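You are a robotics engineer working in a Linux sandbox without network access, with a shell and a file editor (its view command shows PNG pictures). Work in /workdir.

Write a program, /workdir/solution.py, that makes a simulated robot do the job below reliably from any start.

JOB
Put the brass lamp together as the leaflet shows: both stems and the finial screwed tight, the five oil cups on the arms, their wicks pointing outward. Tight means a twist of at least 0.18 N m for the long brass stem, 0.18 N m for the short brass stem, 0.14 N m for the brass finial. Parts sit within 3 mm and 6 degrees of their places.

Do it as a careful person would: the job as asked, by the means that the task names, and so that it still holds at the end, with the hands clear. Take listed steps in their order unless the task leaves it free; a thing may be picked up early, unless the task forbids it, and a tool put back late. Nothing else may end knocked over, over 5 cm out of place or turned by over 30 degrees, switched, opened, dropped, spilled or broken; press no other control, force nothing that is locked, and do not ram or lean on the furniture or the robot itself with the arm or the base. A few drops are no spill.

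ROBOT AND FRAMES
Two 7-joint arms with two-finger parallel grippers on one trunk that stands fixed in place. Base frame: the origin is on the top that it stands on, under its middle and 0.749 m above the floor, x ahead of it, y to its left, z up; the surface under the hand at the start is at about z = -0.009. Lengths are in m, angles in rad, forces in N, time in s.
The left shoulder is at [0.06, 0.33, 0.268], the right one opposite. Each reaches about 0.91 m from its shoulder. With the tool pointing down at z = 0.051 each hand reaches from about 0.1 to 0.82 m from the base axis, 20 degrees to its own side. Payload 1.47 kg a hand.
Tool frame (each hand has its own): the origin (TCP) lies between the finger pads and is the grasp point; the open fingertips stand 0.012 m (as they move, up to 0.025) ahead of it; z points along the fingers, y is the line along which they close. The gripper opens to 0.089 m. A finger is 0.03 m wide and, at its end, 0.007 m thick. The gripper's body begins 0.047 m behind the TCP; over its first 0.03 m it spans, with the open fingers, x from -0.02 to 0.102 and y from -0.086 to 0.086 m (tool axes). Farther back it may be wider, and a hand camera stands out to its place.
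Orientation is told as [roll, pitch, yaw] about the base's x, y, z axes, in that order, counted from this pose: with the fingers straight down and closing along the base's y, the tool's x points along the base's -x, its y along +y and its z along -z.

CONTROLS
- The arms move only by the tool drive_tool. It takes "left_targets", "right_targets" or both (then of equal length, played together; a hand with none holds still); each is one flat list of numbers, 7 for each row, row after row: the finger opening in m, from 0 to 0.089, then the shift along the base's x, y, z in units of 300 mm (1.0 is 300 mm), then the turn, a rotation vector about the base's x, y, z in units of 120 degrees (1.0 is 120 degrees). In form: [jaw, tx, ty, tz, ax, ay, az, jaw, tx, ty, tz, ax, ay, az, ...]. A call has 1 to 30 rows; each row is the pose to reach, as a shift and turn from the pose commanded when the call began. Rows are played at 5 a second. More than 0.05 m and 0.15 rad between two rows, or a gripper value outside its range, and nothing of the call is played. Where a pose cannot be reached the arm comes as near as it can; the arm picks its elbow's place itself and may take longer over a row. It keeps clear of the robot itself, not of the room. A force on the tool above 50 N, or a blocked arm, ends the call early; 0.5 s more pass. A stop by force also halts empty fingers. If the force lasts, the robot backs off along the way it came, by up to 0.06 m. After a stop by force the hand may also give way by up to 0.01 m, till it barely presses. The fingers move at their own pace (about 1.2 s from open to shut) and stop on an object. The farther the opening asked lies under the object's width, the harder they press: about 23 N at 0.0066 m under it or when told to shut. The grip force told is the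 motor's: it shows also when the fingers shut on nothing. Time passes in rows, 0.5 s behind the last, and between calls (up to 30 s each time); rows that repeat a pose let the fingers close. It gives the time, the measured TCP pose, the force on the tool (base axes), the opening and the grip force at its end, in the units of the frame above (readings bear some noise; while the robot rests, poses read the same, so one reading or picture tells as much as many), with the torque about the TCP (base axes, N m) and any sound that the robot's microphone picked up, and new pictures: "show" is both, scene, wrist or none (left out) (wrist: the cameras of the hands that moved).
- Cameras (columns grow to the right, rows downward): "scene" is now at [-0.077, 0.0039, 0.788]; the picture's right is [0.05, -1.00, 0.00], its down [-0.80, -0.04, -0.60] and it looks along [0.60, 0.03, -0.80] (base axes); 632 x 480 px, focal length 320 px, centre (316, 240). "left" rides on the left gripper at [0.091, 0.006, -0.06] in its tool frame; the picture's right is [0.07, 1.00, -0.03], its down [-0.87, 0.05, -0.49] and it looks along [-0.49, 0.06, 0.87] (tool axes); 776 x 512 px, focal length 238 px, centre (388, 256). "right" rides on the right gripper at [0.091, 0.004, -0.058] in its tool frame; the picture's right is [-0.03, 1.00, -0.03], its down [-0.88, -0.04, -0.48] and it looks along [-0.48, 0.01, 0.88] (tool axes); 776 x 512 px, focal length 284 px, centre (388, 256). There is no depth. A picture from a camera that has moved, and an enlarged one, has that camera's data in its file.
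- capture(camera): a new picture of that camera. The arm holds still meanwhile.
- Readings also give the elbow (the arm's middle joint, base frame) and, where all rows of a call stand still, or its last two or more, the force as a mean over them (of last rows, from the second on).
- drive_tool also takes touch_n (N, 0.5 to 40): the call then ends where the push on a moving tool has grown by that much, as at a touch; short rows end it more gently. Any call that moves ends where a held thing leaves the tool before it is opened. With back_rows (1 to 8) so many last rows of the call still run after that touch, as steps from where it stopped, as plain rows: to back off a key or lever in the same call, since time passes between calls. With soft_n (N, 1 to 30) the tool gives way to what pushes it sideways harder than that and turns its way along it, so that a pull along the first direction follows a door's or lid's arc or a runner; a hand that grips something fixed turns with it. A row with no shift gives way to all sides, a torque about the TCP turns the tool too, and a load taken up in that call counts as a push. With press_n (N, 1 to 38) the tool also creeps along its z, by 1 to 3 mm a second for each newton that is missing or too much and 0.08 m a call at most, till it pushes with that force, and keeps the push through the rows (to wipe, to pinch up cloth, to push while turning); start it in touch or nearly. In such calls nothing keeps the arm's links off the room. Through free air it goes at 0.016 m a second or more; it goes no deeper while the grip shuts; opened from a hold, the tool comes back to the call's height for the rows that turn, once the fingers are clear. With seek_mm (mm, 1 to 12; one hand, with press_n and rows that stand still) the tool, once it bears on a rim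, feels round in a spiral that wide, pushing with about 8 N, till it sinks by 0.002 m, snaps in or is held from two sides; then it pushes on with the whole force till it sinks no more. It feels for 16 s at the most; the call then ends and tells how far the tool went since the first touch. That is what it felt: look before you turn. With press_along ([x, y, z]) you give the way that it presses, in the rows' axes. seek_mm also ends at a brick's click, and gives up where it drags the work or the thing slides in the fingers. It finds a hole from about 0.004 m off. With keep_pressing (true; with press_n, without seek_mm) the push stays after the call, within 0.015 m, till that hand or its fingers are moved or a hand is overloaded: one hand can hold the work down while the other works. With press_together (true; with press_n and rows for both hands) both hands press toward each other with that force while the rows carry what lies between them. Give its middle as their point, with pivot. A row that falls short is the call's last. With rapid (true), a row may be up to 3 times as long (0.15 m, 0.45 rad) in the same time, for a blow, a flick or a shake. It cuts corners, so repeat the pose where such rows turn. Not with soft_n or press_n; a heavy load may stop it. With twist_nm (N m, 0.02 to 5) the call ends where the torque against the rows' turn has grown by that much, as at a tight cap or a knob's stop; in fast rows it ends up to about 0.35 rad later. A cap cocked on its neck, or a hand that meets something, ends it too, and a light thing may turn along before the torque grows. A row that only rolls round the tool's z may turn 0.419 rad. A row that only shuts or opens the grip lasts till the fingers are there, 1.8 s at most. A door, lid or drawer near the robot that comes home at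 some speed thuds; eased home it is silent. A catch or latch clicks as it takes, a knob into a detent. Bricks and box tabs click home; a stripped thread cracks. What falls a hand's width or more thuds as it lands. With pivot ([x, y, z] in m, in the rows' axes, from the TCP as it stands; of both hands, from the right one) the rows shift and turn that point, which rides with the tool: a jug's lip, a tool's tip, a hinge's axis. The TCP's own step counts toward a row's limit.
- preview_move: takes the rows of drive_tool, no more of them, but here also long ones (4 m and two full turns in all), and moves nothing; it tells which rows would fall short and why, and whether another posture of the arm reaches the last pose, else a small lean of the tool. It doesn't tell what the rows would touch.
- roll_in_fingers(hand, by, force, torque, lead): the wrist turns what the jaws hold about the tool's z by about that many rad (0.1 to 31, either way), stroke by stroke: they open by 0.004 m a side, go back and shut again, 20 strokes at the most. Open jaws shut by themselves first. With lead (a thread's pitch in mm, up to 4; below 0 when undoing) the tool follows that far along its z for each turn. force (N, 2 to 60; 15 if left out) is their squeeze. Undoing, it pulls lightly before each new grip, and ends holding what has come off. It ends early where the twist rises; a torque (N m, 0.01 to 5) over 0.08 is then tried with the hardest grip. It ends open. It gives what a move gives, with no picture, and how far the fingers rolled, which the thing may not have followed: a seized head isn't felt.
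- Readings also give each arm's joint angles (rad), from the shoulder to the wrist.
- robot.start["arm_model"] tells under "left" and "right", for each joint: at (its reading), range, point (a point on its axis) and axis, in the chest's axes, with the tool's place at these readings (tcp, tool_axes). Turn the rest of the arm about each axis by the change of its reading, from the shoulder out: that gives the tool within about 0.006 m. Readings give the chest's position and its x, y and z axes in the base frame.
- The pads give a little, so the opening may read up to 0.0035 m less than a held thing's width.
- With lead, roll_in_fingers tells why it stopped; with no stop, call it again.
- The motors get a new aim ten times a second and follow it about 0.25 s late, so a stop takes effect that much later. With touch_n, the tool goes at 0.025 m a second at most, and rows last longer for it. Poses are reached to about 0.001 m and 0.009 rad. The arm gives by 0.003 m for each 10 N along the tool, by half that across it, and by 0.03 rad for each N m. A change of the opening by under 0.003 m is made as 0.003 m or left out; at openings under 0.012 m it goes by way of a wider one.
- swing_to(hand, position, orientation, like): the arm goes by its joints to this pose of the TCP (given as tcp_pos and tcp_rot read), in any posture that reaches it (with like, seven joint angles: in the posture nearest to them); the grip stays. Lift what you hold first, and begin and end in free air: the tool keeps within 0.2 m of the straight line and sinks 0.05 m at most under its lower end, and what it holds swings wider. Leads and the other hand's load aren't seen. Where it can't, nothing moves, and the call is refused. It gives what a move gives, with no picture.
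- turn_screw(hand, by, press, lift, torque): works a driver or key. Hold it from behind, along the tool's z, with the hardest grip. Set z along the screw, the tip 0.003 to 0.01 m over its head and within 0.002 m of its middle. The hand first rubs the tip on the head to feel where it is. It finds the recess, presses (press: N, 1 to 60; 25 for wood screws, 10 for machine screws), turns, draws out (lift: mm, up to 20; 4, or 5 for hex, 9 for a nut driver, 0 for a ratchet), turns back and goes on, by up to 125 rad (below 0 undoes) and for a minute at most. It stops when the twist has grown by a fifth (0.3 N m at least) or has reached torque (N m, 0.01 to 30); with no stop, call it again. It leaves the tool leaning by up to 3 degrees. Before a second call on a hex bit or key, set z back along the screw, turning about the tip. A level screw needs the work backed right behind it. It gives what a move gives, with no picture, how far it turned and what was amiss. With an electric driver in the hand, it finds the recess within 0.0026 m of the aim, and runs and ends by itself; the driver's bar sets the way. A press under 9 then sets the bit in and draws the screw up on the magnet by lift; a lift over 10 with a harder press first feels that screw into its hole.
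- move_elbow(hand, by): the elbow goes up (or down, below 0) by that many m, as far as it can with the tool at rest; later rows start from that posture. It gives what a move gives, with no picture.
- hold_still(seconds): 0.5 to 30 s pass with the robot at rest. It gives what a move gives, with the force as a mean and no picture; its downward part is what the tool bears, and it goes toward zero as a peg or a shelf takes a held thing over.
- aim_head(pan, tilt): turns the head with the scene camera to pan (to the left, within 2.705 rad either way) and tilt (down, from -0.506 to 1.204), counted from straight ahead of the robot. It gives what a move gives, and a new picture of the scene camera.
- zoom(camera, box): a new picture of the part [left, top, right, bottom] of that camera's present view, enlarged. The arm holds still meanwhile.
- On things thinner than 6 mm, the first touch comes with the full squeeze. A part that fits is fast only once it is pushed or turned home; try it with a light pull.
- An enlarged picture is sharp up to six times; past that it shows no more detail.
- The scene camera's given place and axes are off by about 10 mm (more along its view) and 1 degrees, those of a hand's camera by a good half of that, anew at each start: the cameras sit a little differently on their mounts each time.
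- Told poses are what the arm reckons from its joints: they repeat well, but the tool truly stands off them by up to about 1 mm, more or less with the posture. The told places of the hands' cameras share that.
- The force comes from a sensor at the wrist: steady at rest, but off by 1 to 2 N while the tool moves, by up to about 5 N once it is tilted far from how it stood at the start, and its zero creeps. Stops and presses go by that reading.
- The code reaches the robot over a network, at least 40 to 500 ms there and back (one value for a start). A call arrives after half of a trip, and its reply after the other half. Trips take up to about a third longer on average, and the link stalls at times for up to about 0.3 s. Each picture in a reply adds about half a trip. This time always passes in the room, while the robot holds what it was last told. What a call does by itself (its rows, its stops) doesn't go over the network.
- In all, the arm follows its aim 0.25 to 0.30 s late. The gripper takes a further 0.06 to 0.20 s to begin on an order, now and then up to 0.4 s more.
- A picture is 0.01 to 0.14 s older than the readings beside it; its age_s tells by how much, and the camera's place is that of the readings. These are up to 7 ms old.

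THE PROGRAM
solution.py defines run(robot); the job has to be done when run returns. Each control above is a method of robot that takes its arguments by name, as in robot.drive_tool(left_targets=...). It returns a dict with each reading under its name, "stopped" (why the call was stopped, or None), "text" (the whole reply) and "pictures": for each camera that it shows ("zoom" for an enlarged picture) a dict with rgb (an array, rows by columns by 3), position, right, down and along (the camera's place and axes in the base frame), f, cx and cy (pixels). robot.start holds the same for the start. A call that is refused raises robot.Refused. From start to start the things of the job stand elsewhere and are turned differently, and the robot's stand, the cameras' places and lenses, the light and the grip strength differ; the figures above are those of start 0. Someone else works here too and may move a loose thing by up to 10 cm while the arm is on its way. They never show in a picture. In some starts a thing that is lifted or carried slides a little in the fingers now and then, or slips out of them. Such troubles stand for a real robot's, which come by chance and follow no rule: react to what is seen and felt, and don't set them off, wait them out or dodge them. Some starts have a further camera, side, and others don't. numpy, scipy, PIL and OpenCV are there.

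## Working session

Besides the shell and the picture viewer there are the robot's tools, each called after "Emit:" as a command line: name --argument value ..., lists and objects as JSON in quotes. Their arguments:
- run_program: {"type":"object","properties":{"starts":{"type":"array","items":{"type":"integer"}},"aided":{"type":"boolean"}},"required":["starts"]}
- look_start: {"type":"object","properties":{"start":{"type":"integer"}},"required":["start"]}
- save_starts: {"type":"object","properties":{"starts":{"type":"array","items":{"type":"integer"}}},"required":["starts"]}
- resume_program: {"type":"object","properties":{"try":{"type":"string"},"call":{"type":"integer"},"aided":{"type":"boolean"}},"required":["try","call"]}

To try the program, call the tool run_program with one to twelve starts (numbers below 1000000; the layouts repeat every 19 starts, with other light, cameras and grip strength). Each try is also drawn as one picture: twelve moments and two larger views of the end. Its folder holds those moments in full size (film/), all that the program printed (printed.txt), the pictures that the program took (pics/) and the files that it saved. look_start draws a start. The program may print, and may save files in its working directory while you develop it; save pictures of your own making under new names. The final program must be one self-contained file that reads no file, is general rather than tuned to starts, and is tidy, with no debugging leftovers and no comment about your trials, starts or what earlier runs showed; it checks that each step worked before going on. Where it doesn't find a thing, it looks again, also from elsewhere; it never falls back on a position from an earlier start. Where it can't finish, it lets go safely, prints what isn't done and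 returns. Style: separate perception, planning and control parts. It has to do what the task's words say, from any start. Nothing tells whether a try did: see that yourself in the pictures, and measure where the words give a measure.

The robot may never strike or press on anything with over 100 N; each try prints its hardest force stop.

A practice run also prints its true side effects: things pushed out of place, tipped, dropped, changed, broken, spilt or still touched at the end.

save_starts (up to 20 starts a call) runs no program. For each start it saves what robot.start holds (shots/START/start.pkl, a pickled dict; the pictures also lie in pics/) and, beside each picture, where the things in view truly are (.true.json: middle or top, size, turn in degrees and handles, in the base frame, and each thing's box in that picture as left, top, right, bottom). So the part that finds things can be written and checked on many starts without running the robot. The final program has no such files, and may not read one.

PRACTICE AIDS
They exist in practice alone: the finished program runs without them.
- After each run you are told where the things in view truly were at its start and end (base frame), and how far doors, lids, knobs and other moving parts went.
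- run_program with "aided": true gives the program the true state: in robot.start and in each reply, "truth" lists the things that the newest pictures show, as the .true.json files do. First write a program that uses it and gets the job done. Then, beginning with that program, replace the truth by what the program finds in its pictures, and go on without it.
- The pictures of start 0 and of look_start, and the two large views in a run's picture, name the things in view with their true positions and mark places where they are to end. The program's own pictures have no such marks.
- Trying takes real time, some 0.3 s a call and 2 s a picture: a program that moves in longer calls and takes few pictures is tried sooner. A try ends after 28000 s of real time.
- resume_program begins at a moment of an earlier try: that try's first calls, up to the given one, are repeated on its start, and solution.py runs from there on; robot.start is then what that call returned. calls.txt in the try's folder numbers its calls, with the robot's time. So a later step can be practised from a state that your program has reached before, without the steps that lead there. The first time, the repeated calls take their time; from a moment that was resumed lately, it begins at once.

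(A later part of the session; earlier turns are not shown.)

```bash
cd /workdir && cat src/32_find.py src/34_track.py
```

```text
class Map:
    """A grid of points on a level plane: rows go along x, columns along y."""

    def __init__(self, centre, half, cell):
        self.centre, self.cell, self.middle = np.array(centre), cell, np.ceil(np.divide(half, cell))
        self.points = self.place(np.moveaxis(np.indices((2 * self.middle + 1).astype(int)), 0, -1))

    def place(self, cells):
        return self.centre + (cells - self.middle) @ np.eye(2, 3) * self.cell

    def colours(self, view):
        """The view's channels at the points, less those of the bare table; NaN where unseen."""
        pixels = view.pixels(self.points).clip(-1e4, 1e4).astype(np.float32)
        colours = channels(view.sample(pixels, self.cell / abs(view.pixel_size(self.centre))))
        colours[cv2.remap(view.free, pixels / view.COARSE, None, cv2.INTER_NEAREST) == 0] = np.nan
        return colours - view.lens.wood

    def yellowness(self, view, known=()):
        """How much like brass the points look, where none of the known bodies accounts for it."""
        yellow = np.nan_to_num(self.colours(view)[..., YELLOW], nan=0.1).clip(-0.25, 0.5)
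        brass = yellow > 0.11
        yellow[brass] *= view.sees(behind(self.points[brass], view.camera.p), known)
        return yellow


def table_map(views, height):
    """The table from above: in each cell the median of what the views show there."""
    grid = Map((0.5, 0, height), (0.36, 0.66), 3 * MM)
    layers = np.array([grid.colours(view) for view in views])
    for lens in {view.lens for view in views}:
        own = [view.lens is lens for view in views]
        colours = layers[own][:, np.abs(grid.points[:, 0, 0] - 0.53) < 0.17].reshape(-1, 3)
        bare = np.median(colours[colours[:, RED] < np.nanpercentile(colours[:, RED], 25) + 0.15], 0)
        lens.wood, layers[own] = lens.wood + bare, layers[own] - bare
    middle = np.isfinite(layers).sum(0, keepdims=True) // 2
    return grid, np.take_along_axis(np.sort(layers, 0), middle, 0)[0]


def thick_spots(mask, least):
    """Middles and radii of the largest discs that fit into a mask, one beside the other."""
    depth = cv2.distanceTransform(np.pad(mask, 1).astype(np.uint8), cv2.DIST_L2, 5)[1:-1, 1:-1].copy()
    while (radius := depth.max()) >= least:
        row, column = np.unravel_index(depth.argmax(), depth.shape)
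        yield np.array([row, column]), radius
        cv2.circle(depth, (int(column), int(row)), int(1.5 * radius + least), 0, -1)


def calibrate_roughly(world, views):
    """The two big discs of brass, the foot and the dish, give the cameras' mounts, the table's
    height and the size of the parts."""
    grid, colours = table_map(views, world.table + 5 * MM)
    brass = ndimage.binary_fill_holes(colours[..., YELLOW] > 0.15)
    spots = [grid.place(cell) for cell, _ in thick_spots(brass, 30 * MM / grid.cell)][:2]
    if len(spots) < 2:
        raise Setback("the foot and the dish are not both in sight")
    trials, told = [], {view.lens: view.lens.mount for view in views}
    for order in (spots, spots[::-1]):
        discs = [Body(name, SHAPES[name], Pose(p=level(spot) + height * UP), world.scale)
                 for name, spot, height in zip(("foot", "dish"), order, (0, 4 * MM))]
        Fit(dict.fromkeys(discs, UPRIGHT), views, calibrate=True).run(24, 16, 10, 6, 3)
        trials.append((sum(disc.support for disc in discs), discs, {lens: lens.mount for lens in told}))
        for lens, mount in told.items():
            lens.mount = mount
    _, world.loose, mounts = max(trials, key=lambda trial: trial[0])
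    for lens, mount in mounts.items():
        lens.mount = mount
    world.table, world.scale = world.loose[0].pose.p[2], world.loose[0].scale


def stencil(body, grid, eye):
    """Weights for the cells of a map: 1 where the eye would see the body's brass, and below 0 on
    its wick and on a band of ground round it, such that they add up to nothing."""
    tops = np.full((2, *grid.points.shape[:2]), -1.0)
    for top, brass in zip(tops, (True, False)):
        points = body.point(body.shape.skin(0.8 * grid.cell, brass))
        flat = eye[:2] + (points - eye)[:, :2] * ((eye[2] - grid.centre[2]) / (eye[2] - points[:, 2:]))
        cells = ((flat - grid.centre[:2]) / grid.cell + grid.middle + 0.5).clip(0, 2 * grid.middle).astype(int)
        np.maximum.at(top.ravel(), cells[:, 0] * top.shape[1] + cells[:, 1], points[:, 2])
    whole, brass = tops.max(0) > -1, tops[0] > tops[1]
    ground = (cv2.dilate(whole.astype(np.uint8), np.ones((7, 7))) - whole) + 3.0 * (whole & ~brass)
    return (brass - ground * brass.sum() / max(ground.sum(), 1)).astype(np.float32)


BRASS_CONTRAST, CELL = 0.12, 1.5 * MM


def brass_gain(body, view, known):
    """How much brass of a view the body explains, less the ground that it covers wrongly."""
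    grid = Map(body.centre, [1.5 * body.radius + 6 * MM] * 2, CELL)
    weights = stencil(body, grid, view.camera.p)
    return float((weights * grid.yellowness(view, known)).sum() - BRASS_CONTRAST * (weights > 0).sum())


@lru_cache(None)
def lies(name):
    """The ways that a part can lie, in groups of one tilt."""
    tilts = {"foot": (0,), "dish": (0, 180), "collar": (0, 90), "wheel": (0, 180), "finial": (0, 97),
             "cup": (0, 27, 51, 70, 92, 180)}.get(name, (0, 90))
    spins = {"wheel": circle(45)[:9], "cup": circle(14)}.get(name, [0])
    return [[turn_z(yaw) @ turn_y(np.radians(tilt)) @ turn_z(spin) for spin in spins
             for yaw in circle(1 if tilt % 180 == 0 else 16 if name == "cup" else 40)] for tilt in tilts]


def guesses(world, view, spot, names):
    """Parts, each in its best place for each way to lie, that would look like the brass at a spot."""
    found, floor = [], world.floor(spot)
    seat = max(world.floor(spot, 15 * MM) - PEG * world.scale, world.table)
    ray = (view.camera.p - spot) / (view.camera.p - spot)[2]
    for name in names:
        body = Body(name, SHAPES[name], Pose(), world.scale)
        grid = Map(spot, [1.2 * body.radius + 6 * MM] * 2, CELL)
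        picture = Map(spot, (2 * grid.middle - 0.5) * CELL, CELL).yellowness(view, world.parts)
        for group in lies(name):
            matches = []
            for R in group:
                body.pose = Pose(R)
                height = (seat if name == "cup" and R[2, 2] > 0.99 else floor) + body.centre[2] - body.lowest
                body.pose = Pose(R, spot + (height - spot[2]) * ray - body.centre)
                weights = stencil(body, grid, view.camera.p)
                gains = cv2.matchTemplate(picture, weights, cv2.TM_CCORR) - BRASS_CONTRAST * (weights > 0).sum()
                gains *= weights[::-1, ::-1] > 0
                best = np.unravel_index(gains.argmax(), gains.shape)
                matches.append((gains[best], body.at(body.pose.shifted(grid.place(best) - spot))))
            kept = []
            for gain, match in sorted(matches, key=lambda pair: -pair[0])[:40]:
                if len(kept) < 4 and all(norm(turn_between(match.pose, other.pose)) > 0.9 for _, other in kept):
                    kept.append((gain, match))
            found += kept
    found.sort(key=lambda pair: -pair[0])
    return [body for gain, body in found[:14] if gain > max(0.6 * found[0][0], 12)]


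def best_views(views, point, count):
    """The views that show a point largest and most from above."""
    seeing = [view for view in views if view.sees(point + 15 * MM * revolve(1, 0, circle(5))).all()]
    return sorted(seeing, key=lambda view: view.pixel_size(point) / unit(view.camera.p - point)[2] ** 3)[:count]


def merit(world, views, body):
    """How well a fitted part explains the views. It counts less if it would float, be sunk in the
    table or in another part, or lie upside down."""
    if body.support < DOUBTFUL:
        return 0.0
    gain = np.mean([brass_gain(body, view, world.parts) for view in views])
    skin = body.skin(3 * MM)
    sunk = [world.table - body.lowest] + [-other.distance(skin).min() for other in world.parts]
    gap = max(world.room(skin), *sunk, 3 * MM) - 3 * MM
    return body.support ** 2 * gain * np.exp(-gap / (4 * MM)) * (0.5 if body.pose.tilt > 2.4 else 1)


def lookalikes(body):
    """The body turned about its middle in the ways that a fit can mistake for each other."""
    turns = [turn([np.pi, 0, 0])] + [turn_z(spin) for spin in circle(8)[1:] if body.name == "cup"]
    middle = body.point(body.shape.centre * UP)
    return [body.at(body.pose.turned(body.pose.R @ R @ body.pose.R.T, middle)) for R in turns]


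def recognise(world, views, view, spot, names):
    """The parts that could explain the brass at a spot: for each name, the merit and the body."""
    views, readings = best_views(views, spot, 4) or [view], {}

    def consider(body):
        Fit({body: RESTING}, views, world.bodies).run(6, 4, 2)
        score = merit(world, views, body)
        if score > readings.get(body.name, (3,))[0]:
            readings[body.name] = score, body

    for seed in list(dict.fromkeys([view, *views]))[:3]:
        for guess in guesses(world, seed, spot, names):
            consider(guess)
        if any(body.support > 0.5 for _, body in readings.values()):
            break
    for guess in lookalikes(max(readings.values(), key=lambda reading: reading[0])[1]) if readings else ():
        consider(guess)
    return readings


def brass_spots(world, view):
    """Points where a view shows brass that no known body accounts for, with the radius of each patch."""
    eye = view.camera.p
    grid = Map((*eye[:2], world.table + 18 * MM), [0.85 * (eye[2] - world.table)] * 2, 2 * MM)
    known = world.parts + [body for body in world.fixtures if body.name == "leaflet"]
    brass = cv2.morphologyEx(np.uint8(grid.yellowness(view, known) > 0.24), cv2.MORPH_CLOSE, np.ones((3, 3)))
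    return [(grid.place(cell), radius * grid.cell) for cell, radius in thick_spots(brass, 5 * MM / grid.cell)]


def find_parts(world, views):
    """Adds to the world the parts that it lacks and that the views show."""
    def covered(view, spot):
        ray = spot + np.linspace(-30 * MM, 80 * MM, 45)[:, None] * unit(view.camera.p - spot)
        return any(body.distance(ray).min() < 4 * MM for body in world.parts)

    spots = [(min(radius, 12 * MM) * unit(view.camera.p - spot)[2] ** 6, view, spot) for view in views
             for spot, radius in brass_spots(world, view) if best_views([view], spot, 1)]
    lacking, known, found, misses = world.lacking, len(world.loose), [], []
    for _, view, spot in sorted(spots, key=lambda entry: -entry[0]):
        if not covered(view, spot) and sum(norm(spot - miss) < 25 * MM for miss in misses) < 2:
            if readings := recognise(world, views, view, spot, lacking):
                found.append(readings)
                world.loose.append(max(readings.values(), key=lambda reading: reading[0])[1])
            else:
                misses.append(spot)
    names = list(lacking.elements())
    merits = np.reshape([readings.get(name, (0,))[0] for readings in found for name in names], (-1, len(names)))
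    pairs = zip(*optimize.linear_sum_assignment(np.sqrt(merits), maximize=True))
    world.loose[known:] = [found[row][names[column]][1] for row, column in pairs if merits[row, column]]


def best_outline(grid, picture, depth, yaws):
    """The place where a map's picture steps up most at an outline, and the height of that step.
    The outline is given by a function that tells how deep within it a point lies."""
    window, best = Map((0, 0, 0), (0.25, 0.25), grid.cell), (0.0, None)
    for yaw in yaws:
        inward = depth(*np.moveaxis(window.points @ turn_z(yaw), -1, 0)[:2])
        inside, outside = (inward > 0) & (inward < 10 * MM), (inward < 0) & (inward > -10 * MM)
        steps = cv2.filter2D(np.nan_to_num(picture), -1, inside / inside.sum() - outside / outside.sum(),
                             borderType=cv2.BORDER_CONSTANT)
        cell = np.unravel_index(steps.argmax(), steps.shape)
        if steps[cell] > best[0]:
            best = steps[cell], Pose(turn_z(yaw), level(grid.place(cell)))
    return best


def find_trays(world, views, grid, colours):
    """The red trays, each with the rack or the pegs on it."""
    def depth(x, y):
        return np.minimum(0.12 * world.scale - np.abs(x), 0.14 * world.scale - np.abs(y))

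    redness = (colours[..., RED] - 0.2).clip(-0.1, 0.1)
    for _ in range(2):
        step, pose = best_outline(grid, redness, depth, circle(180)[:90])
        if step < 0.05:
            break
        tray = Body("tray", TRAY_HULL, pose.shifted(world.table * UP), world.scale)
        Fit({tray: SLIDING}, views).run(8, 5, 3)
        redness[tray.distance(grid.points) < 12 * MM] = 0
        fittings = [Body("fitting", shape, tray.pose @ Pose(turn_z(yaw)), world.scale)
                    for shape in (RACK, PEGS) for yaw in (0, np.pi)]
        for fitting in fittings:
            Fit({fitting: NEARLY_FIXED}, views).run(3)
        fitting = max(fittings, key=lambda body: body.support)
        yield Body("tray", Shape(TRAY, fitting.shape), fitting.pose, world.scale)


def find_leaflet(world, views, grid, colours):
    """The leaflet, found by its lower edge: the line where the table gives way to white paper."""
    def depth(x, y):
        return np.where(x > -0.04, np.minimum(-x, 0.21 - np.abs(y)), 1)

    pale = (-colours[..., YELLOW] - colours[..., RED] - 0.15).clip(-0.15, 0.15)
    step, pose = best_outline(grid, pale, depth, np.radians(np.arange(-40, 41, 2)))
    if step > 0.05:
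        sheet = Body("leaflet", LEAFLET, pose.shifted(world.table * UP))
        Fit({sheet: SLIDING}, views).run(14, 8, 4)
        yield Body("leaflet", LEAFLET_STAND, sheet.pose)


def find_clutter(world, grid, colours):
    """Posts that stand for whatever else lies on the table."""
    wood = ndimage.binary_opening(colours[..., RED] > -0.1, np.ones((7, 7)))
    foreign = (colours[..., RED] < -0.2) & np.maximum.accumulate(wood[::-1])[::-1]
    for body in world.fixtures:
        foreign &= body.distance(grid.points) > (50 if body.name == "leaflet" else 10) * MM
    for cell, radius in thick_spots(foreign, 15 * MM / grid.cell):
        wide = radius * grid.cell / MM + 10
        post = Lathe((0, 0), (wide, 0), (wide, 60), (0.7 * wide, 110), (0, 110))
        yield Body("clutter", Shape(post), Pose(p=level(grid.place(cell)) + world.table * UP))


def find_fixtures(world, views):
    grid, colours = table_map(views, world.table + 10 * MM)
    world.fixtures = [*find_trays(world, views, grid, colours), *find_leaflet(world, views, grid, colours)]
    world.fixtures += list(find_clutter(world, grid, colours))


def read_table(world, views):
    """Finds all that is on the table in views from above. The first time, this also calibrates."""
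    world.loose = []
    if not world.lamp:
        calibrate_roughly(world, views)
    elif not locate_lamp(world, views):
        raise Setback("the lamp is not in sight")
    find_fixtures(world, views)
    find_parts(world, views)
    if not world.lamp:
        foot = world.loose[0]
        doubts = dict.fromkeys(world.loose, FREE) | {foot: UPRIGHT}
        Fit(doubts, views, world.fixtures, calibrate=True).run(5, 3, 2, 1.5)
        if foot.support < DOUBTFUL:
            raise Setback("the lamp's foot is not in sight")
        for fixture in world.fixtures:
            fixture.pose = fixture.pose.shifted((foot.pose.p[2] - world.table) * UP)
        world.table, world.scale, world.lamp = foot.pose.p[2], foot.scale, Lamp(world.loose.pop(0))
SURE, DOUBTFUL = 0.45, 0.27


def best_fit(body, poses, doubt, views, others, reaches, enough=SURE):
    """The body fitted from one of several poses: the first that is sure enough, or else the best."""
    trials = []
    for pose in poses:
        trials.append(body.at(pose))
        Fit({trials[-1]: doubt}, views, others).run(*reaches)
        if trials[-1].support > enough:
            break
    return max(trials, key=lambda trial: trial.support)


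def locate_lamp(world, views):
    """Finds the lamp anew, which may have been pushed or turned. Tells whether it was seen."""
    lamp = world.lamp
    shifts = sorted(Map((0, 0, 0), (0.1, 0.1), 25 * MM).points.reshape(-1, 3), key=norm)
    whole = best_fit(lamp.whole, map(lamp.pose.shifted, shifts), SLIDING, views, world.loose, (18, 10, 5, 2))
    if whole.support < DOUBTFUL:
        return False
    lamp.pose = Pose(lamp.pose.R, level(whole.pose.p) + lamp.pose.p * UP)
    if SEAT_OF["wheel"] in lamp.seats:
        wheel = lamp.part(SEAT_OF["wheel"])
        poses = [wheel.pose @ Pose(turn_z(yaw)) for yaw in np.radians((0, -12, 12, -24, 24, -36))]
        wheel = best_fit(wheel, poses, SLIDING, views, lamp.parts([SEAT_OF["wheel"]]), (6, 4, 2), enough=1)
        lamp.pose = Pose(turn_z(heading(wheel.pose.R[:, 0])), lamp.pose.p)
    return True


def locate_part(part, views, others):
    """A loose part near the place where it was last seen. One that lies on its side may have rolled."""
    rolls = (0, 0.25, -0.25, 0.5, -0.5, 0.75, -0.75, 1, -1) if part.shape.round and part.pose.tilt > 1 else (0,)
    sideways = unit(np.cross(UP, part.pose.z))
    poses = [part.pose.shifted(roll * 25 * MM * sideways) for roll in rolls]
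    return best_fit(part, poses, KNOWN, views, others, (6, 4, 2, 1.2), enough=0.55)


def locate_load(tool, load, views, others):
    """The part that a hand holds, which may have slid or swung between the pads."""
    pose, pads = tool @ load.pose, tool.out((0, 0, 16 * MM))
    poses = [pose.turned(turn(swing * tool.R[:, 1]), pads).shifted(-sag * UP)
             for swing in (0, 0.3, -0.3, 0.6, -0.6) for sag in (0, 7 * MM)]
    return best_fit(load, poses, HELD, views, others, (6, 4, 2, 1.2))


def measure_joint(world, views, seat, part):
    """Fits a part and its host in the same views, so that the cameras' errors drop out of the
    step between them. Tells whether both were seen."""
    lamp, whole = world.lamp, world.lamp.whole
    Fit({whole: SLIDING}, views, [part]).run(6, 3)
    host = lamp.part(SEAT_OF[seat.host])
    host.pose = whole.pose @ lamp.pose.inverse() @ host.pose
    Fit({host: SLIDING, part: FREE}, views, lamp.parts([SEAT_OF[seat.host]])).run(2, 1.2, 1.2)
    if max(whole.support, host.support) < DOUBTFUL:
        return False
    lamp.follow(host)
    return part.support > DOUBTFUL
```

```bash
cd /workdir && cat src/40_plan.py src/42_grasp.py
```

```text
# ======================================================================================
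# Planning
# ======================================================================================


class Arm:
    """The kinematics of one arm."""

    LEAST_ELBOW_BEND = 0.62
    THICKNESS = np.array([70] * 4 + [75] + [60] * 5 + [70, 60, 50]) * MM

    def __init__(self, start, name):
        model = start["arm_model"][name]
        chest = Pose(np.transpose(start["chest axes"]), start["chest position"])
        self.zero, self.limits = np.array(model["at"]), np.array(model["range"]) + [0.04, -0.04]
        self.limits[3, 0] = self.LEAST_ELBOW_BEND
        self.points, self.axes = chest.out(model["point"]), unit(model["axis"] @ chest.R.T)
        self.tool = chest @ Pose(np.transpose(model["tool_axes"]), model["tcp"])
        self.crosses = np.array([np.cross(np.eye(3), axis) for axis in self.axes])
        self.shoulder = self.points[0]

    def forward(self, joints):
        """The tool's pose, and a point on each joint's axis and that axis."""
        angles = (joints - self.zero)[:, None, None]
        turns = np.eye(3) + np.sin(angles) * self.crosses + (1 - np.cos(angles)) * self.crosses @ self.crosses
        R, shift, points, axes = np.eye(3), np.zeros(3), np.empty((7, 3)), np.empty((7, 3))
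        for i in range(7):
            points[i], axes[i] = R @ self.points[i] + shift, R @ self.axes[i]
            R = R @ turns[i]
            shift = points[i] - R @ self.points[i]
        return Pose(R, shift) @ self.tool, points, axes

    def track(self, pose, joints, ease=0.0):
        """The joint angles that the least motion to the pose ends in, or None if out of reach.
        With ease, the upper arm and the forearm untwist on the way."""
        for _ in range(25):
            tool, points, axes = self.forward(joints)
            error = np.concatenate([pose.p - tool.p, 0.3 * turn_between(tool, pose)])
            if norm(error) < 0.5 * MM:
                within = (joints > self.limits[:, 0]) & (joints < self.limits[:, 1])
                return joints if within.all() else None
            jacobian = np.vstack([np.cross(axes, tool.p - points).T, 0.3 * axes.T])
            wish = -ease * joints * [0, 0, 1, 0, 0.3, 0, 0]
            step = wish + jacobian.T @ np.linalg.solve(jacobian @ jacobian.T + 1e-4 * np.eye(6),
                                                       error - jacobian @ wish)
            joints = joints + step * min(1, 0.3 / np.abs(step).max())
        return None

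    def posture(self, pose):
        """Joint angles with the elbow up that reach the pose, or None."""
        bearing = heading(pose.p - 0.2 * pose.z - self.shoulder)
        yaw = heading(turn_onto(pose.z, -UP) @ pose.R[:, 0])
        joints = np.array([bearing * self.axes[0, 2], 0.4, 0, 1.5, 0, 1.1, 0])
        tool, _, axes = self.forward(joints)
        joints[6] = wrap(yaw - heading(tool.R[:, 0])) * axes[6, 2]
        return self.track(pose, joints, ease=0.2)

    def strain(self, joints):
        """Grows from 0 as joints near their limits."""
        spare = np.abs(joints[:, None] - self.limits).min(1)
        return float((np.maximum(1 - spare / [0.6, 0.6, 0.6, 0.3, 0.6, 0.5, 1.0], 0) ** 2).sum())

    def spine(self, joints):
        """The middles of balls, with the radii THICKNESS, that cover the links."""
        tool, points, _ = self.forward(joints)
        return np.vstack([np.linspace(points[1], points[2], 4), points[3],
                          np.linspace(points[2], points[4], 7)[1:], tool.out([(0, 0, -0.25), (0, 0, -0.19)])])


def hand_points(gap, spacing):
    return hand_skin(round(float(gap), 3), spacing)


def moving_points(hand):
    """Points on a hand and its load, in the tool frame."""
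    points = hand_points(max(hand.gap, hand.jaw), 6 * MM)
    return np.vstack([points, hand.load.skin(6 * MM)]) if hand.load else points


def link_room(world, arm, postures):
    """The least distance of the arm's links from the things."""
    return world.room(np.array([arm.spine(joints) for joints in postures]), Arm.THICKNESS)


def arms_apart(hand, postures, other_joints):
    """The least distance of the arm and its hand from the other ones, less a margin."""
    def balls(arm, joints):
        tool = arm.forward(joints)[0]
        return np.vstack([arm.spine(joints), tool.out([(0, 0, -0.1), (0, 0, -0.02), (0.09, 0, -0.08)])])

    radii = np.r_[Arm.THICKNESS, 80 * MM, 60 * MM, 30 * MM]
    own = np.array([balls(hand.arm, joints) for joints in postures])
    apart = norm(own[:, :, None] - balls(hand.other.arm, other_joints)) - radii[:, None] - radii
    return apart.min() - 15 * MM


def arm_room(world, hand, postures):
    return min(arms_apart(hand, postures, hand.other.joints), link_room(world, hand.arm, postures))


def straight(start, goal, stride=45 * MM, sweep=0.14):
    """Poses along a straight line, at most a stride and a sweep apart, the start left out."""
    shift, spin = goal.p - start.p, turn_between(start, goal)
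    count = int(max(norm(shift) / stride, norm(spin) / sweep)) + 1
    return [Pose(turn(spin * share) @ start.R, start.p + shift * share)
            for share in np.arange(1, count + 1) / count]


def postures_along(arm, joints, poses):
    postures = []
    for pose in poses:
        joints = arm.track(pose, joints)
        if joints is None:
            return None
        postures.append(joints)
    return postures


def detours(start, goal, home):
    """Ways from start to goal, as the points between which the tool also turns: first the plain ones
    over the top of things, then some by chance, each lot the shortest first."""
    def length(way):
        return norm(np.diff([start, *way, goal], axis=0)).sum()

    ways = []
    for height, pull, by_home in itertools.product((0, 0.1, 0.16, 0.22, 0.28, 0.34, 0.4),
                                                   (0, 0.08), (False, True)):
        ends = [end + pull * unit(level(home - end)) for end in (start, goal)]
        points = [ends[0], level(home) + UP * min(start[2], goal[2]), ends[1]] if by_home else ends
        ways.append(np.maximum(points, [-np.inf, -np.inf, height]))
    yield from sorted({way.tobytes(): way for way in ways}.values(), key=length)
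    offsets = CHANCE.uniform((-0.2, -0.2, -0.03), (0.1, 0.2, 0.25), (500, 3, 3)) * CHANCE.random((500, 3, 1))
    yield from sorted(offsets + [start, (start + goal + home) / 3, goal], key=length)


def keeps_clear(world, points, legs, wanted_room):
    """Whether points of the tool keep the room that is wanted, all along the straight legs."""
    skip = 0
    for pose in (pose for leg in legs for pose in straight(*leg, 3 * MM, 0.02)):
        if (skip := skip - 1) < 0:
            room, wanted = world.room(pose.out(points)), wanted_room(pose.p)
            if room < wanted:
                return False
            skip = (room - wanted / 2) // (5 * MM)
    return True


def plan_route(world, hand, goal, onward=()):
    """Poses that lead the hand and its load to the goal, clear of all that is known, and leave
    the arm able to go on through the onward poses. None if there is no such way."""
    def wanted_room(place):
        return min(20 * MM, start_room - MM + 0.1 * norm(place - start.p), goal_room - MM + 0.1 * norm(place - goal.p))

    start, points, last = hand.pose, moving_points(hand), hand.arm.posture(goal)
    start_room, goal_room = (world.room(pose.out(points)) for pose in (start, goal))
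    least_arm_room = min(5 * MM, arm_room(world, hand, [hand.joints]) - 5 * MM)
    if last is None or goal_room < 0 or arm_room(world, hand, [last]) < least_arm_room:
        return None
    axes = [hand.arm.forward(joints)[0] for joints in np.linspace(hand.joints, last, 101)]
    sweep = sum(norm(turn_between(a, b)) for a, b in itertools.pairwise(axes))
    axes[0], axes[-1] = start, goal
    for way in detours(start.p, goal.p, hand.home.p):
        marks = np.r_[0, np.cumsum(norm(np.diff(way, axis=0)) + 1e-9)]
        shares = np.linspace(0, 1, int(max(marks[-1] / (42 * MM), sweep / 0.11)) + 2)
        corners = [Pose(axes[round(100 * share)].R, [np.interp(share * marks[-1], marks, column) for column in way.T])
                   for share in shares]
        legs = [(a, b) for a, b in itertools.pairwise([start, *corners, goal])
                if norm(b.p - a.p) + norm(turn_between(a, b)) > 1e-6]
        if keeps_clear(world, points, legs, wanted_room):
            poses = [pose for leg in legs for pose in straight(*leg)] or [goal]
            postures = postures_along(hand.arm, hand.joints, [*poses, *onward])
            if postures and arm_room(world, hand, postures) > least_arm_room:
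                return poses
    return None


def tool_axes(yaw, lean=0.0):
    """Fingers down and the camera toward the yaw; with a lean, the fingers swing toward it too."""
    return turn_z(yaw + np.pi) @ turn_y(lean) @ FINGERS_DOWN


def aim(hand, eye, target, yaw):
    """The tool pose that has the camera at the eye, looking at the target."""
    R = tool_axes(yaw, angle_between(hand.camera.z, UP))
    R = turn_onto(R @ hand.camera.z, np.subtract(target, eye)) @ R
    return Pose(R, eye - R @ hand.camera.p)


def survey_poses(hand, lift=0.0):
    """Poses that show the hand's half of the table from above, with the camera turned and leaning
    in many ways so that its mount can be told from the pictures."""
    stations = [((0.60, 0.36, 0.34), (0.46, 0.33), 0.0), ((0.56, 0.43, 0.26), (0.58, 0.33), 1.3),
                ((0.65, 0.23, 0.25), (0.65, 0.20), 0.0), ((0.62, 0.06, 0.27), (0.54, 0.12), -0.9),
                ((0.48, 0.07, 0.29), (0.48, 0.06), -1.6), ((0.46, 0.27, 0.28), (0.42, 0.33), -1.2)]
    mirror = np.array([1, hand.side, 1])
    return [aim(hand, eye * mirror + lift * UP, (*target, 0) * mirror, yaw * hand.side)
            for eye, target, yaw in stations]
APPROACH, LIFT, HOVER, CLEARANCE = 45 * MM, 38 * MM, 20 * MM, 1 * MM
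FELT = 1.7 * MM  # A hand that comes down stops at a touch, so it may aim this much too low.


def effort(world, arm, poses):
    """How awkward it is for an arm to go through the poses; infinite if it can't."""
    first = arm.posture(poses[0])
    postures = first is not None and postures_along(arm, first, poses)
    if not postures or (room := link_room(world, arm, postures)) < 12 * MM:
        return np.inf
    return max(map(arm.strain, postures)) + max(1 - room / (50 * MM), 0)


def tightness(world, points, poses, ignore=()):
    """0 if the points of a hand have room at all the poses, more if little, infinite if none."""
    placed = np.array([pose.out(points) for pose in poses])
    if world.room(placed + FELT * UP, ignore=ignore) < CLEARANCE:
        return np.inf
    return max(2.4 - world.room(placed + 4 * MM * UP, ignore=ignore) / (2.5 * MM), 0) ** 2


@dataclass(eq=False)
class Hold:
    """A place where the pads can take a part, in millimetres and degrees. The tool has one of the
    yaws and leans against the part's axis, the fingertips pass the place by one of the depths, and
    they open wider than it by one of the spares. The first of each is the best."""

    place: tuple
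    width: float
    leans: tuple
    depths: tuple = (9, 6, 3.5, 1.5)
    yaws: tuple = tuple(range(0, 360, 10))
    spares: tuple = (14, 9, 5)
    cost: float = 0.0


def both_ways(most):
    return tuple(sorted(range(-most, most + 1, 10), key=abs))


def along_axis(width, costs):
    """Holds from the side, at heights along a part's axis that are the dearer the farther from its weight."""
    leans = (-70, -60, -80, -50, -90, 70, 60, 80, 50, 90, -83, 97)
    return [Hold((0, 0, height), width, leans, cost=cost) for height, cost in costs.items()]


HOLDS = {
    "dish": [Hold((0, 0, 11), 28.2, both_ways(30), (5, 2))],
    "long stem": [*along_axis(31, {27: 0, 44: 1.5, 18: 2.5, 8: 4}), Hold((0, 0, 40), 31.2, both_ways(40), (14, 8))],
    "collar": [Hold((0, 0, 7), 41.4, both_ways(20), (5.3, 3.5, 1.5, -1)), *along_axis(41.4, {7: 2})],
    "short stem": [*along_axis(28.2, {18: 0, 8: 2}), *along_axis(26, {42: 3}),
                   Hold((0, 0, 44), 26, both_ways(40), (14, 8))],
    "wheel": [Hold(revolve(-11, 12, np.radians(yaw)), 46.5, both_ways(20), (9, 6, 3.5), (yaw, yaw + 180), (28, 18))
              for yaw in range(0, 360, 72)],
    "finial": [*along_axis(26.8, {17: 0, 8: 3}), *along_axis(23.2, {40: 4}),
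               Hold((0, 0, 12), 26.8, both_ways(30), (8, 4, -2))],
    "cup": [Hold((0, 0, 25.4), 31.8, both_ways(90), yaws=(0, 180)),
            Hold((0, 0, 25.4), 31.8, both_ways(90), yaws=(36, 144, 216, 324), cost=0.6),
            Hold((0, 0, 33), 31.8, (-80, 80, -90, 90), yaws=(0, 180, 36, 144, 216, 324), cost=5),
            Hold((5.3, 0, 26.5), 44, both_ways(90), yaws=(90, 270), cost=3)],
}
# Holds that serve only to lay a part down elsewhere.
MAKESHIFTS = {
    "long stem": along_axis(28.2, {58: 5, 70: 6}),
    "short stem": along_axis(26, {54: 5}),
    "cup": [Hold((0, 0, 25.4), 31.8, both_ways(180)[19:], yaws=(0, 180, 36, 144, 216, 324)),
            Hold((0, 0, 4), 5.8, both_ways(180)[:26:-1], (5, 3), cost=2)],
}


@dataclass(eq=False)
class Grasp:
    """A way to take a part: the tool's pose in the part's frame, and the gaps shut and open.
    Grasps of one kind differ only by a turn about the part's axis."""

    part: Body
    pose: Pose
    width: float
    opening: float
    cost: float
    kind: tuple

    @property
    def tool(self):
        return self.part.pose @ self.pose


def grasps(part, holds):
    """All the ways to take a part by these holds from more or less above."""
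    for hold in holds:
        width = hold.width * MM * part.scale
        for yaw, (rank, lean) in itertools.product(hold.yaws, enumerate(hold.leans)):
            R = tool_axes(np.radians(yaw), np.radians(lean))
            slant = angle_between(part.pose.R @ R[:, 2], -UP)
            cost = hold.cost + 0.2 * rank + (slant / 0.7) ** 2 + 3 * abs(part.pose.R[2] @ R[:, 1])
            for depth, spare in itertools.product(hold.depths, hold.spares) if slant < 1.35 else ():
                pose = Pose(R, np.multiply(hold.place, MM * part.scale))
                yield Grasp(part, pose.backed(fingertip_reach(width) - depth * MM), width, width + spare * MM,
                            cost + 0.6 * hold.depths.index(depth) ** 2 + 0.6 * hold.spares.index(spare) ** 2,
                            (hold, lean, depth))


def pick_cost(world, hand, grasp):
    tool, part = grasp.tool, grasp.part
    wide, shut = hand_points(grasp.opening, 3 * MM), hand_points(grasp.width, 3 * MM)
    way_in = [tool.backed(share * APPROACH) for share in (1, 0.6, 0.3, 0.15, 0)]
    if tightness(world, finger_shape(round(grasp.opening, 3)).skin(8 * MM), [tool], [part]) == np.inf:
        return np.inf
    cost = tightness(world, shut, [tool, tool.shifted(LIFT * UP)], [part])
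    if cost < np.inf and min(part.distance(pose.out(wide)).min() for pose in way_in) > 1.2 * MM:
        cost = max(cost, tightness(world, wide, way_in, [part]))
        if cost < np.inf:
            return cost + effort(world, hand.arm, [way_in[0], tool, tool.shifted(LIFT * UP)])
    return np.inf


def resting_pose(world, seat, R):
    """Where a part with these axes comes to rest in a seat. Only a cup has to point one way."""
    pose = world.lamp.part(seat).pose.shifted(THREAD * bool(seat.twist) * UP)
    return pose if seat.name == "cup" else Pose(turn_onto(R[:, 2], UP) @ R, pose.p)


def entry_height(world, seat):
    """How far above its resting pose a part meets the stud or the socket."""
    return seat.entry * world.scale - THREAD * bool(seat.twist)


def plan_placing(world, hand, load, opening, ignore=(), near=None):
    """The best seat for a load: the cost, the seat and the tool's pose there. A pose that was
    planned before is kept near, if it can be."""
    best, points = (np.inf, None, None), hand_points(opening, 3 * MM)
    for seat in world.lamp.next_seats:
        for yaw in circle(1 if seat.name == "cup" else 24):
            tool = resting_pose(world, seat, turn_z(yaw)) @ load.pose.inverse()
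            poses = [tool.shifted((entry_height(world, seat) + HOVER) * UP), tool, tool.backed(APPROACH)]
            cost = 3 * norm(turn_between(near, tool)) if near else 0
            if cost < best[0]:
                cost += effort(world, hand.arm, poses)
            if cost < best[0]:
                wrist_room = world.room(tool.out(WRIST.skin(9 * MM)), ignore=ignore)
                cost += tightness(world, points, poses, ignore) + max(2 - wrist_room / (10 * MM), 0) ** 2
            if cost < best[0]:
                best = cost, seat, tool
    return best


def ranked_grasps(hands, part, holds, failures):
    """Costs, hands and grasps, the likeliest first. What is like a try that has failed comes later."""
    options = [(grasp.cost + 4 * norm(part.centre - hand.home.p)
                + sum(2 for other, tool in failures if other is hand and norm(turn_between(tool, grasp.tool)) < 0.6),
                hand, grasp) for grasp in grasps(part, holds) for hand in hands]
    return sorted(options, key=lambda option: option[0])


def plan_transfer(world, hands, part, failures):
    """The best way to bring a part to a free seat: the hand, the grasp, the seat and the tool's
    pose there. None if there is no way."""
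    least, best, placings = np.inf, None, {}
    for cost, hand, grasp in ranked_grasps(hands, part, HOLDS[part.name], failures):
        if cost > least - 0.1:
            break
        key = hand, grasp.kind, part.name == "cup" and grasp.pose.R.tobytes()
        if cost + placings.get(key, (0,))[0] < least and (cost := cost + pick_cost(world, hand, grasp)) < least:
            if key not in placings:
                load = part.at(grasp.pose.inverse())
                placings[key] = plan_placing(world, hand, load, grasp.width + 10 * MM, [part])
            if cost + placings[key][0] < least:
                least, best = cost + placings[key][0], (hand, grasp, *placings[key][1:])
    return best


def plan_shifting(world, hands, part, failures):
    """A hand and a grasp to lift a part that lies badly, or else one of its neighbours. None if there is none."""
    for body in sorted(world.loose, key=lambda body: norm(body.centre - part.centre)):
        if norm(body.centre - part.centre) > body.radius + part.radius + 30 * MM:
            continue
        least, best = np.inf, None
        for cost, hand, grasp in ranked_grasps(hands, body, HOLDS[body.name] + MAKESHIFTS.get(body.name, []), failures):
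            if cost < least - 0.1 and (cost := cost + pick_cost(world, hand, grasp)) < least:
                least, best = cost, (hand, grasp)
        if best:
            return best
    return None


RESTING_TILTS = {"dish": (0,), "wheel": (0,), "collar": (0, 180), "cup": (45,), "finial": (0, 97),
                 "long stem": (0, 89), "short stem": (0, 92)}


def laying_poses(world, hand):
    """Poses of the tool, best first, in which its load rests on a free spot of the table or of a
    tray, as nearly as can be the way that it should lie."""
    load, points = hand.load, hand_points(hand.gap + 12 * MM, 3 * MM)
    spots, axes = [], []
    for spot in Map((0.5, 0.25 * hand.side, 0), (0.12, 0.21), 30 * MM).points.reshape(-1, 3):
        spot = spot + world.floor(spot) * UP
        disc = spot + revolve(np.linspace(0, load.radius + 25 * MM, 6)[:, None], 8 * MM, circle(24))
        if world.room(disc) > 5 * MM:
            spots.append((3 * norm(level(spot - hand.home.p)) - 20 * world.room(disc + 60 * MM * UP), spot))
    for yaw, lean in itertools.product(circle(12), np.radians(np.arange(-70, 71, 5))):
        R = tool_axes(yaw, lean)
        amiss = np.abs(Pose(R @ load.pose.R).tilt - np.radians(RESTING_TILTS[load.name])).min()
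        axes.append((8 * amiss + lean ** 2, R))
    for (_, spot), (_, R) in sorted(itertools.product(spots, axes), key=lambda pair: pair[0][0] + pair[1][0])[:3000]:
        part = load.at(Pose(R) @ load.pose)
        tool = Pose(R, spot - level(part.centre) + (MM - part.lowest) * UP)
        poses = [tool.shifted(LIFT * UP), tool, tool.backed(APPROACH)]
        if tightness(world, points, poses) < np.inf and effort(world, hand.arm, poses) < 1:
            yield tool


def watch_poses(world, hand, other_tool, target, rises):
    """Poses, best first, in which a hand shows the target from the side while the other hand works
    on it: at best at right angles to that hand's own view."""
    other_joints = hand.other.arm.posture(other_tool)
    other_joints = hand.other.joints if other_joints is None else other_joints
    other_view = unit(level((other_tool @ hand.other.camera).p - target))
    blockers = [Body("hand", shape, other_tool) for shape in (jaw_shape(0.032), WRIST)] + world.bodies
    options = []
    for bearing, rise, distance in itertools.product(circle(24), rises, (0.3, 0.36)):
        way = revolve(np.cos(rise), np.sin(rise), bearing)
        eye = target + distance * way
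        pose = aim(hand, eye, target, bearing)
        if norm(pose.backed(0.2).p - hand.arm.shoulder) > 0.75 or (cost := effort(world, hand.arm, [pose])) == np.inf:
            continue
        marks = target + 8 * MM * way + np.outer((-8 * MM, -4 * MM, 0, 4 * MM), UP)
        hidden = np.any([body.shape.hides(body.local(marks), body.local(eye), 2 * MM) for body in blockers], 0)
        if (world.room(pose.out(hand_points(hand.WIDEST, 6 * MM))) > 30 * MM
                and arms_apart(hand, [hand.arm.posture(pose)], other_joints) > 20 * MM):
            cost += 4 * hidden.mean() + 3 * (way @ other_view) ** 2 + rise + 3 * norm(pose.p - hand.pose.p)
            options.append((cost, pose))
    return [pose for _, pose in sorted(options, key=lambda option: option[0])]


def screwing_poses(world, hand, part):
    """Poses, best first, in which a hand can turn an upright part from above, its palm close over it."""
    top = part.skin(3 * MM)[:, 2].max()
    height = max(top - PALM + 4 * MM, part.pose.p[2] + fingertip_reach(0.028) + 3 * MM)
    poses = [Pose(tool_axes(yaw), level(part.centre) + height * UP) for yaw in circle(12)]
    costs = [effort(world, hand.arm, [pose.backed(HOVER), pose]) + min(effort(world, hand.arm, [pose.backed(0.09)]), 2)
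             for pose in poses]
    return sorted(zip(costs, poses), key=lambda option: option[0] + 0.2 * norm(turn_between(hand.pose, option[1])))


def plan_drawing_near(world, hands):
    """The shift along the table that brings a far lamp within easy reach, clear of the other things."""
    lamp, rest = world.lamp, World()
    rest.table, rest.fixtures, rest.loose = -np.inf, world.fixtures, world.loose
    rim = lamp.part(SEATS[0]).point(revolve(65 * MM, 5 * MM, circle(60)))

    def cost(shift):
        rooms = [rest.room(rim + share * shift) for share in np.linspace(0, 1, 6)]
        far = min(norm(level(lamp.pose.p + shift - hand.arm.shoulder)) for hand in hands)
        strayed = norm(lamp.pose.p + shift - lamp.first_place)
        excess = np.maximum([far - 0.64, far - 0.665, strayed - 42 * MM, 25 * MM - rooms[-1], norm(shift)], 0)
        return excess @ (1, 6, 3, 1, 0.1) if min(rooms) > min(5 * MM, rooms[0] - MM) else np.inf

    shifts = [revolve(length * MM, 0, way) for length in (0, 20, 30, 40, 60, 80, 110, 140) for way in circle(16)]
    return min(shifts, key=cost)
```

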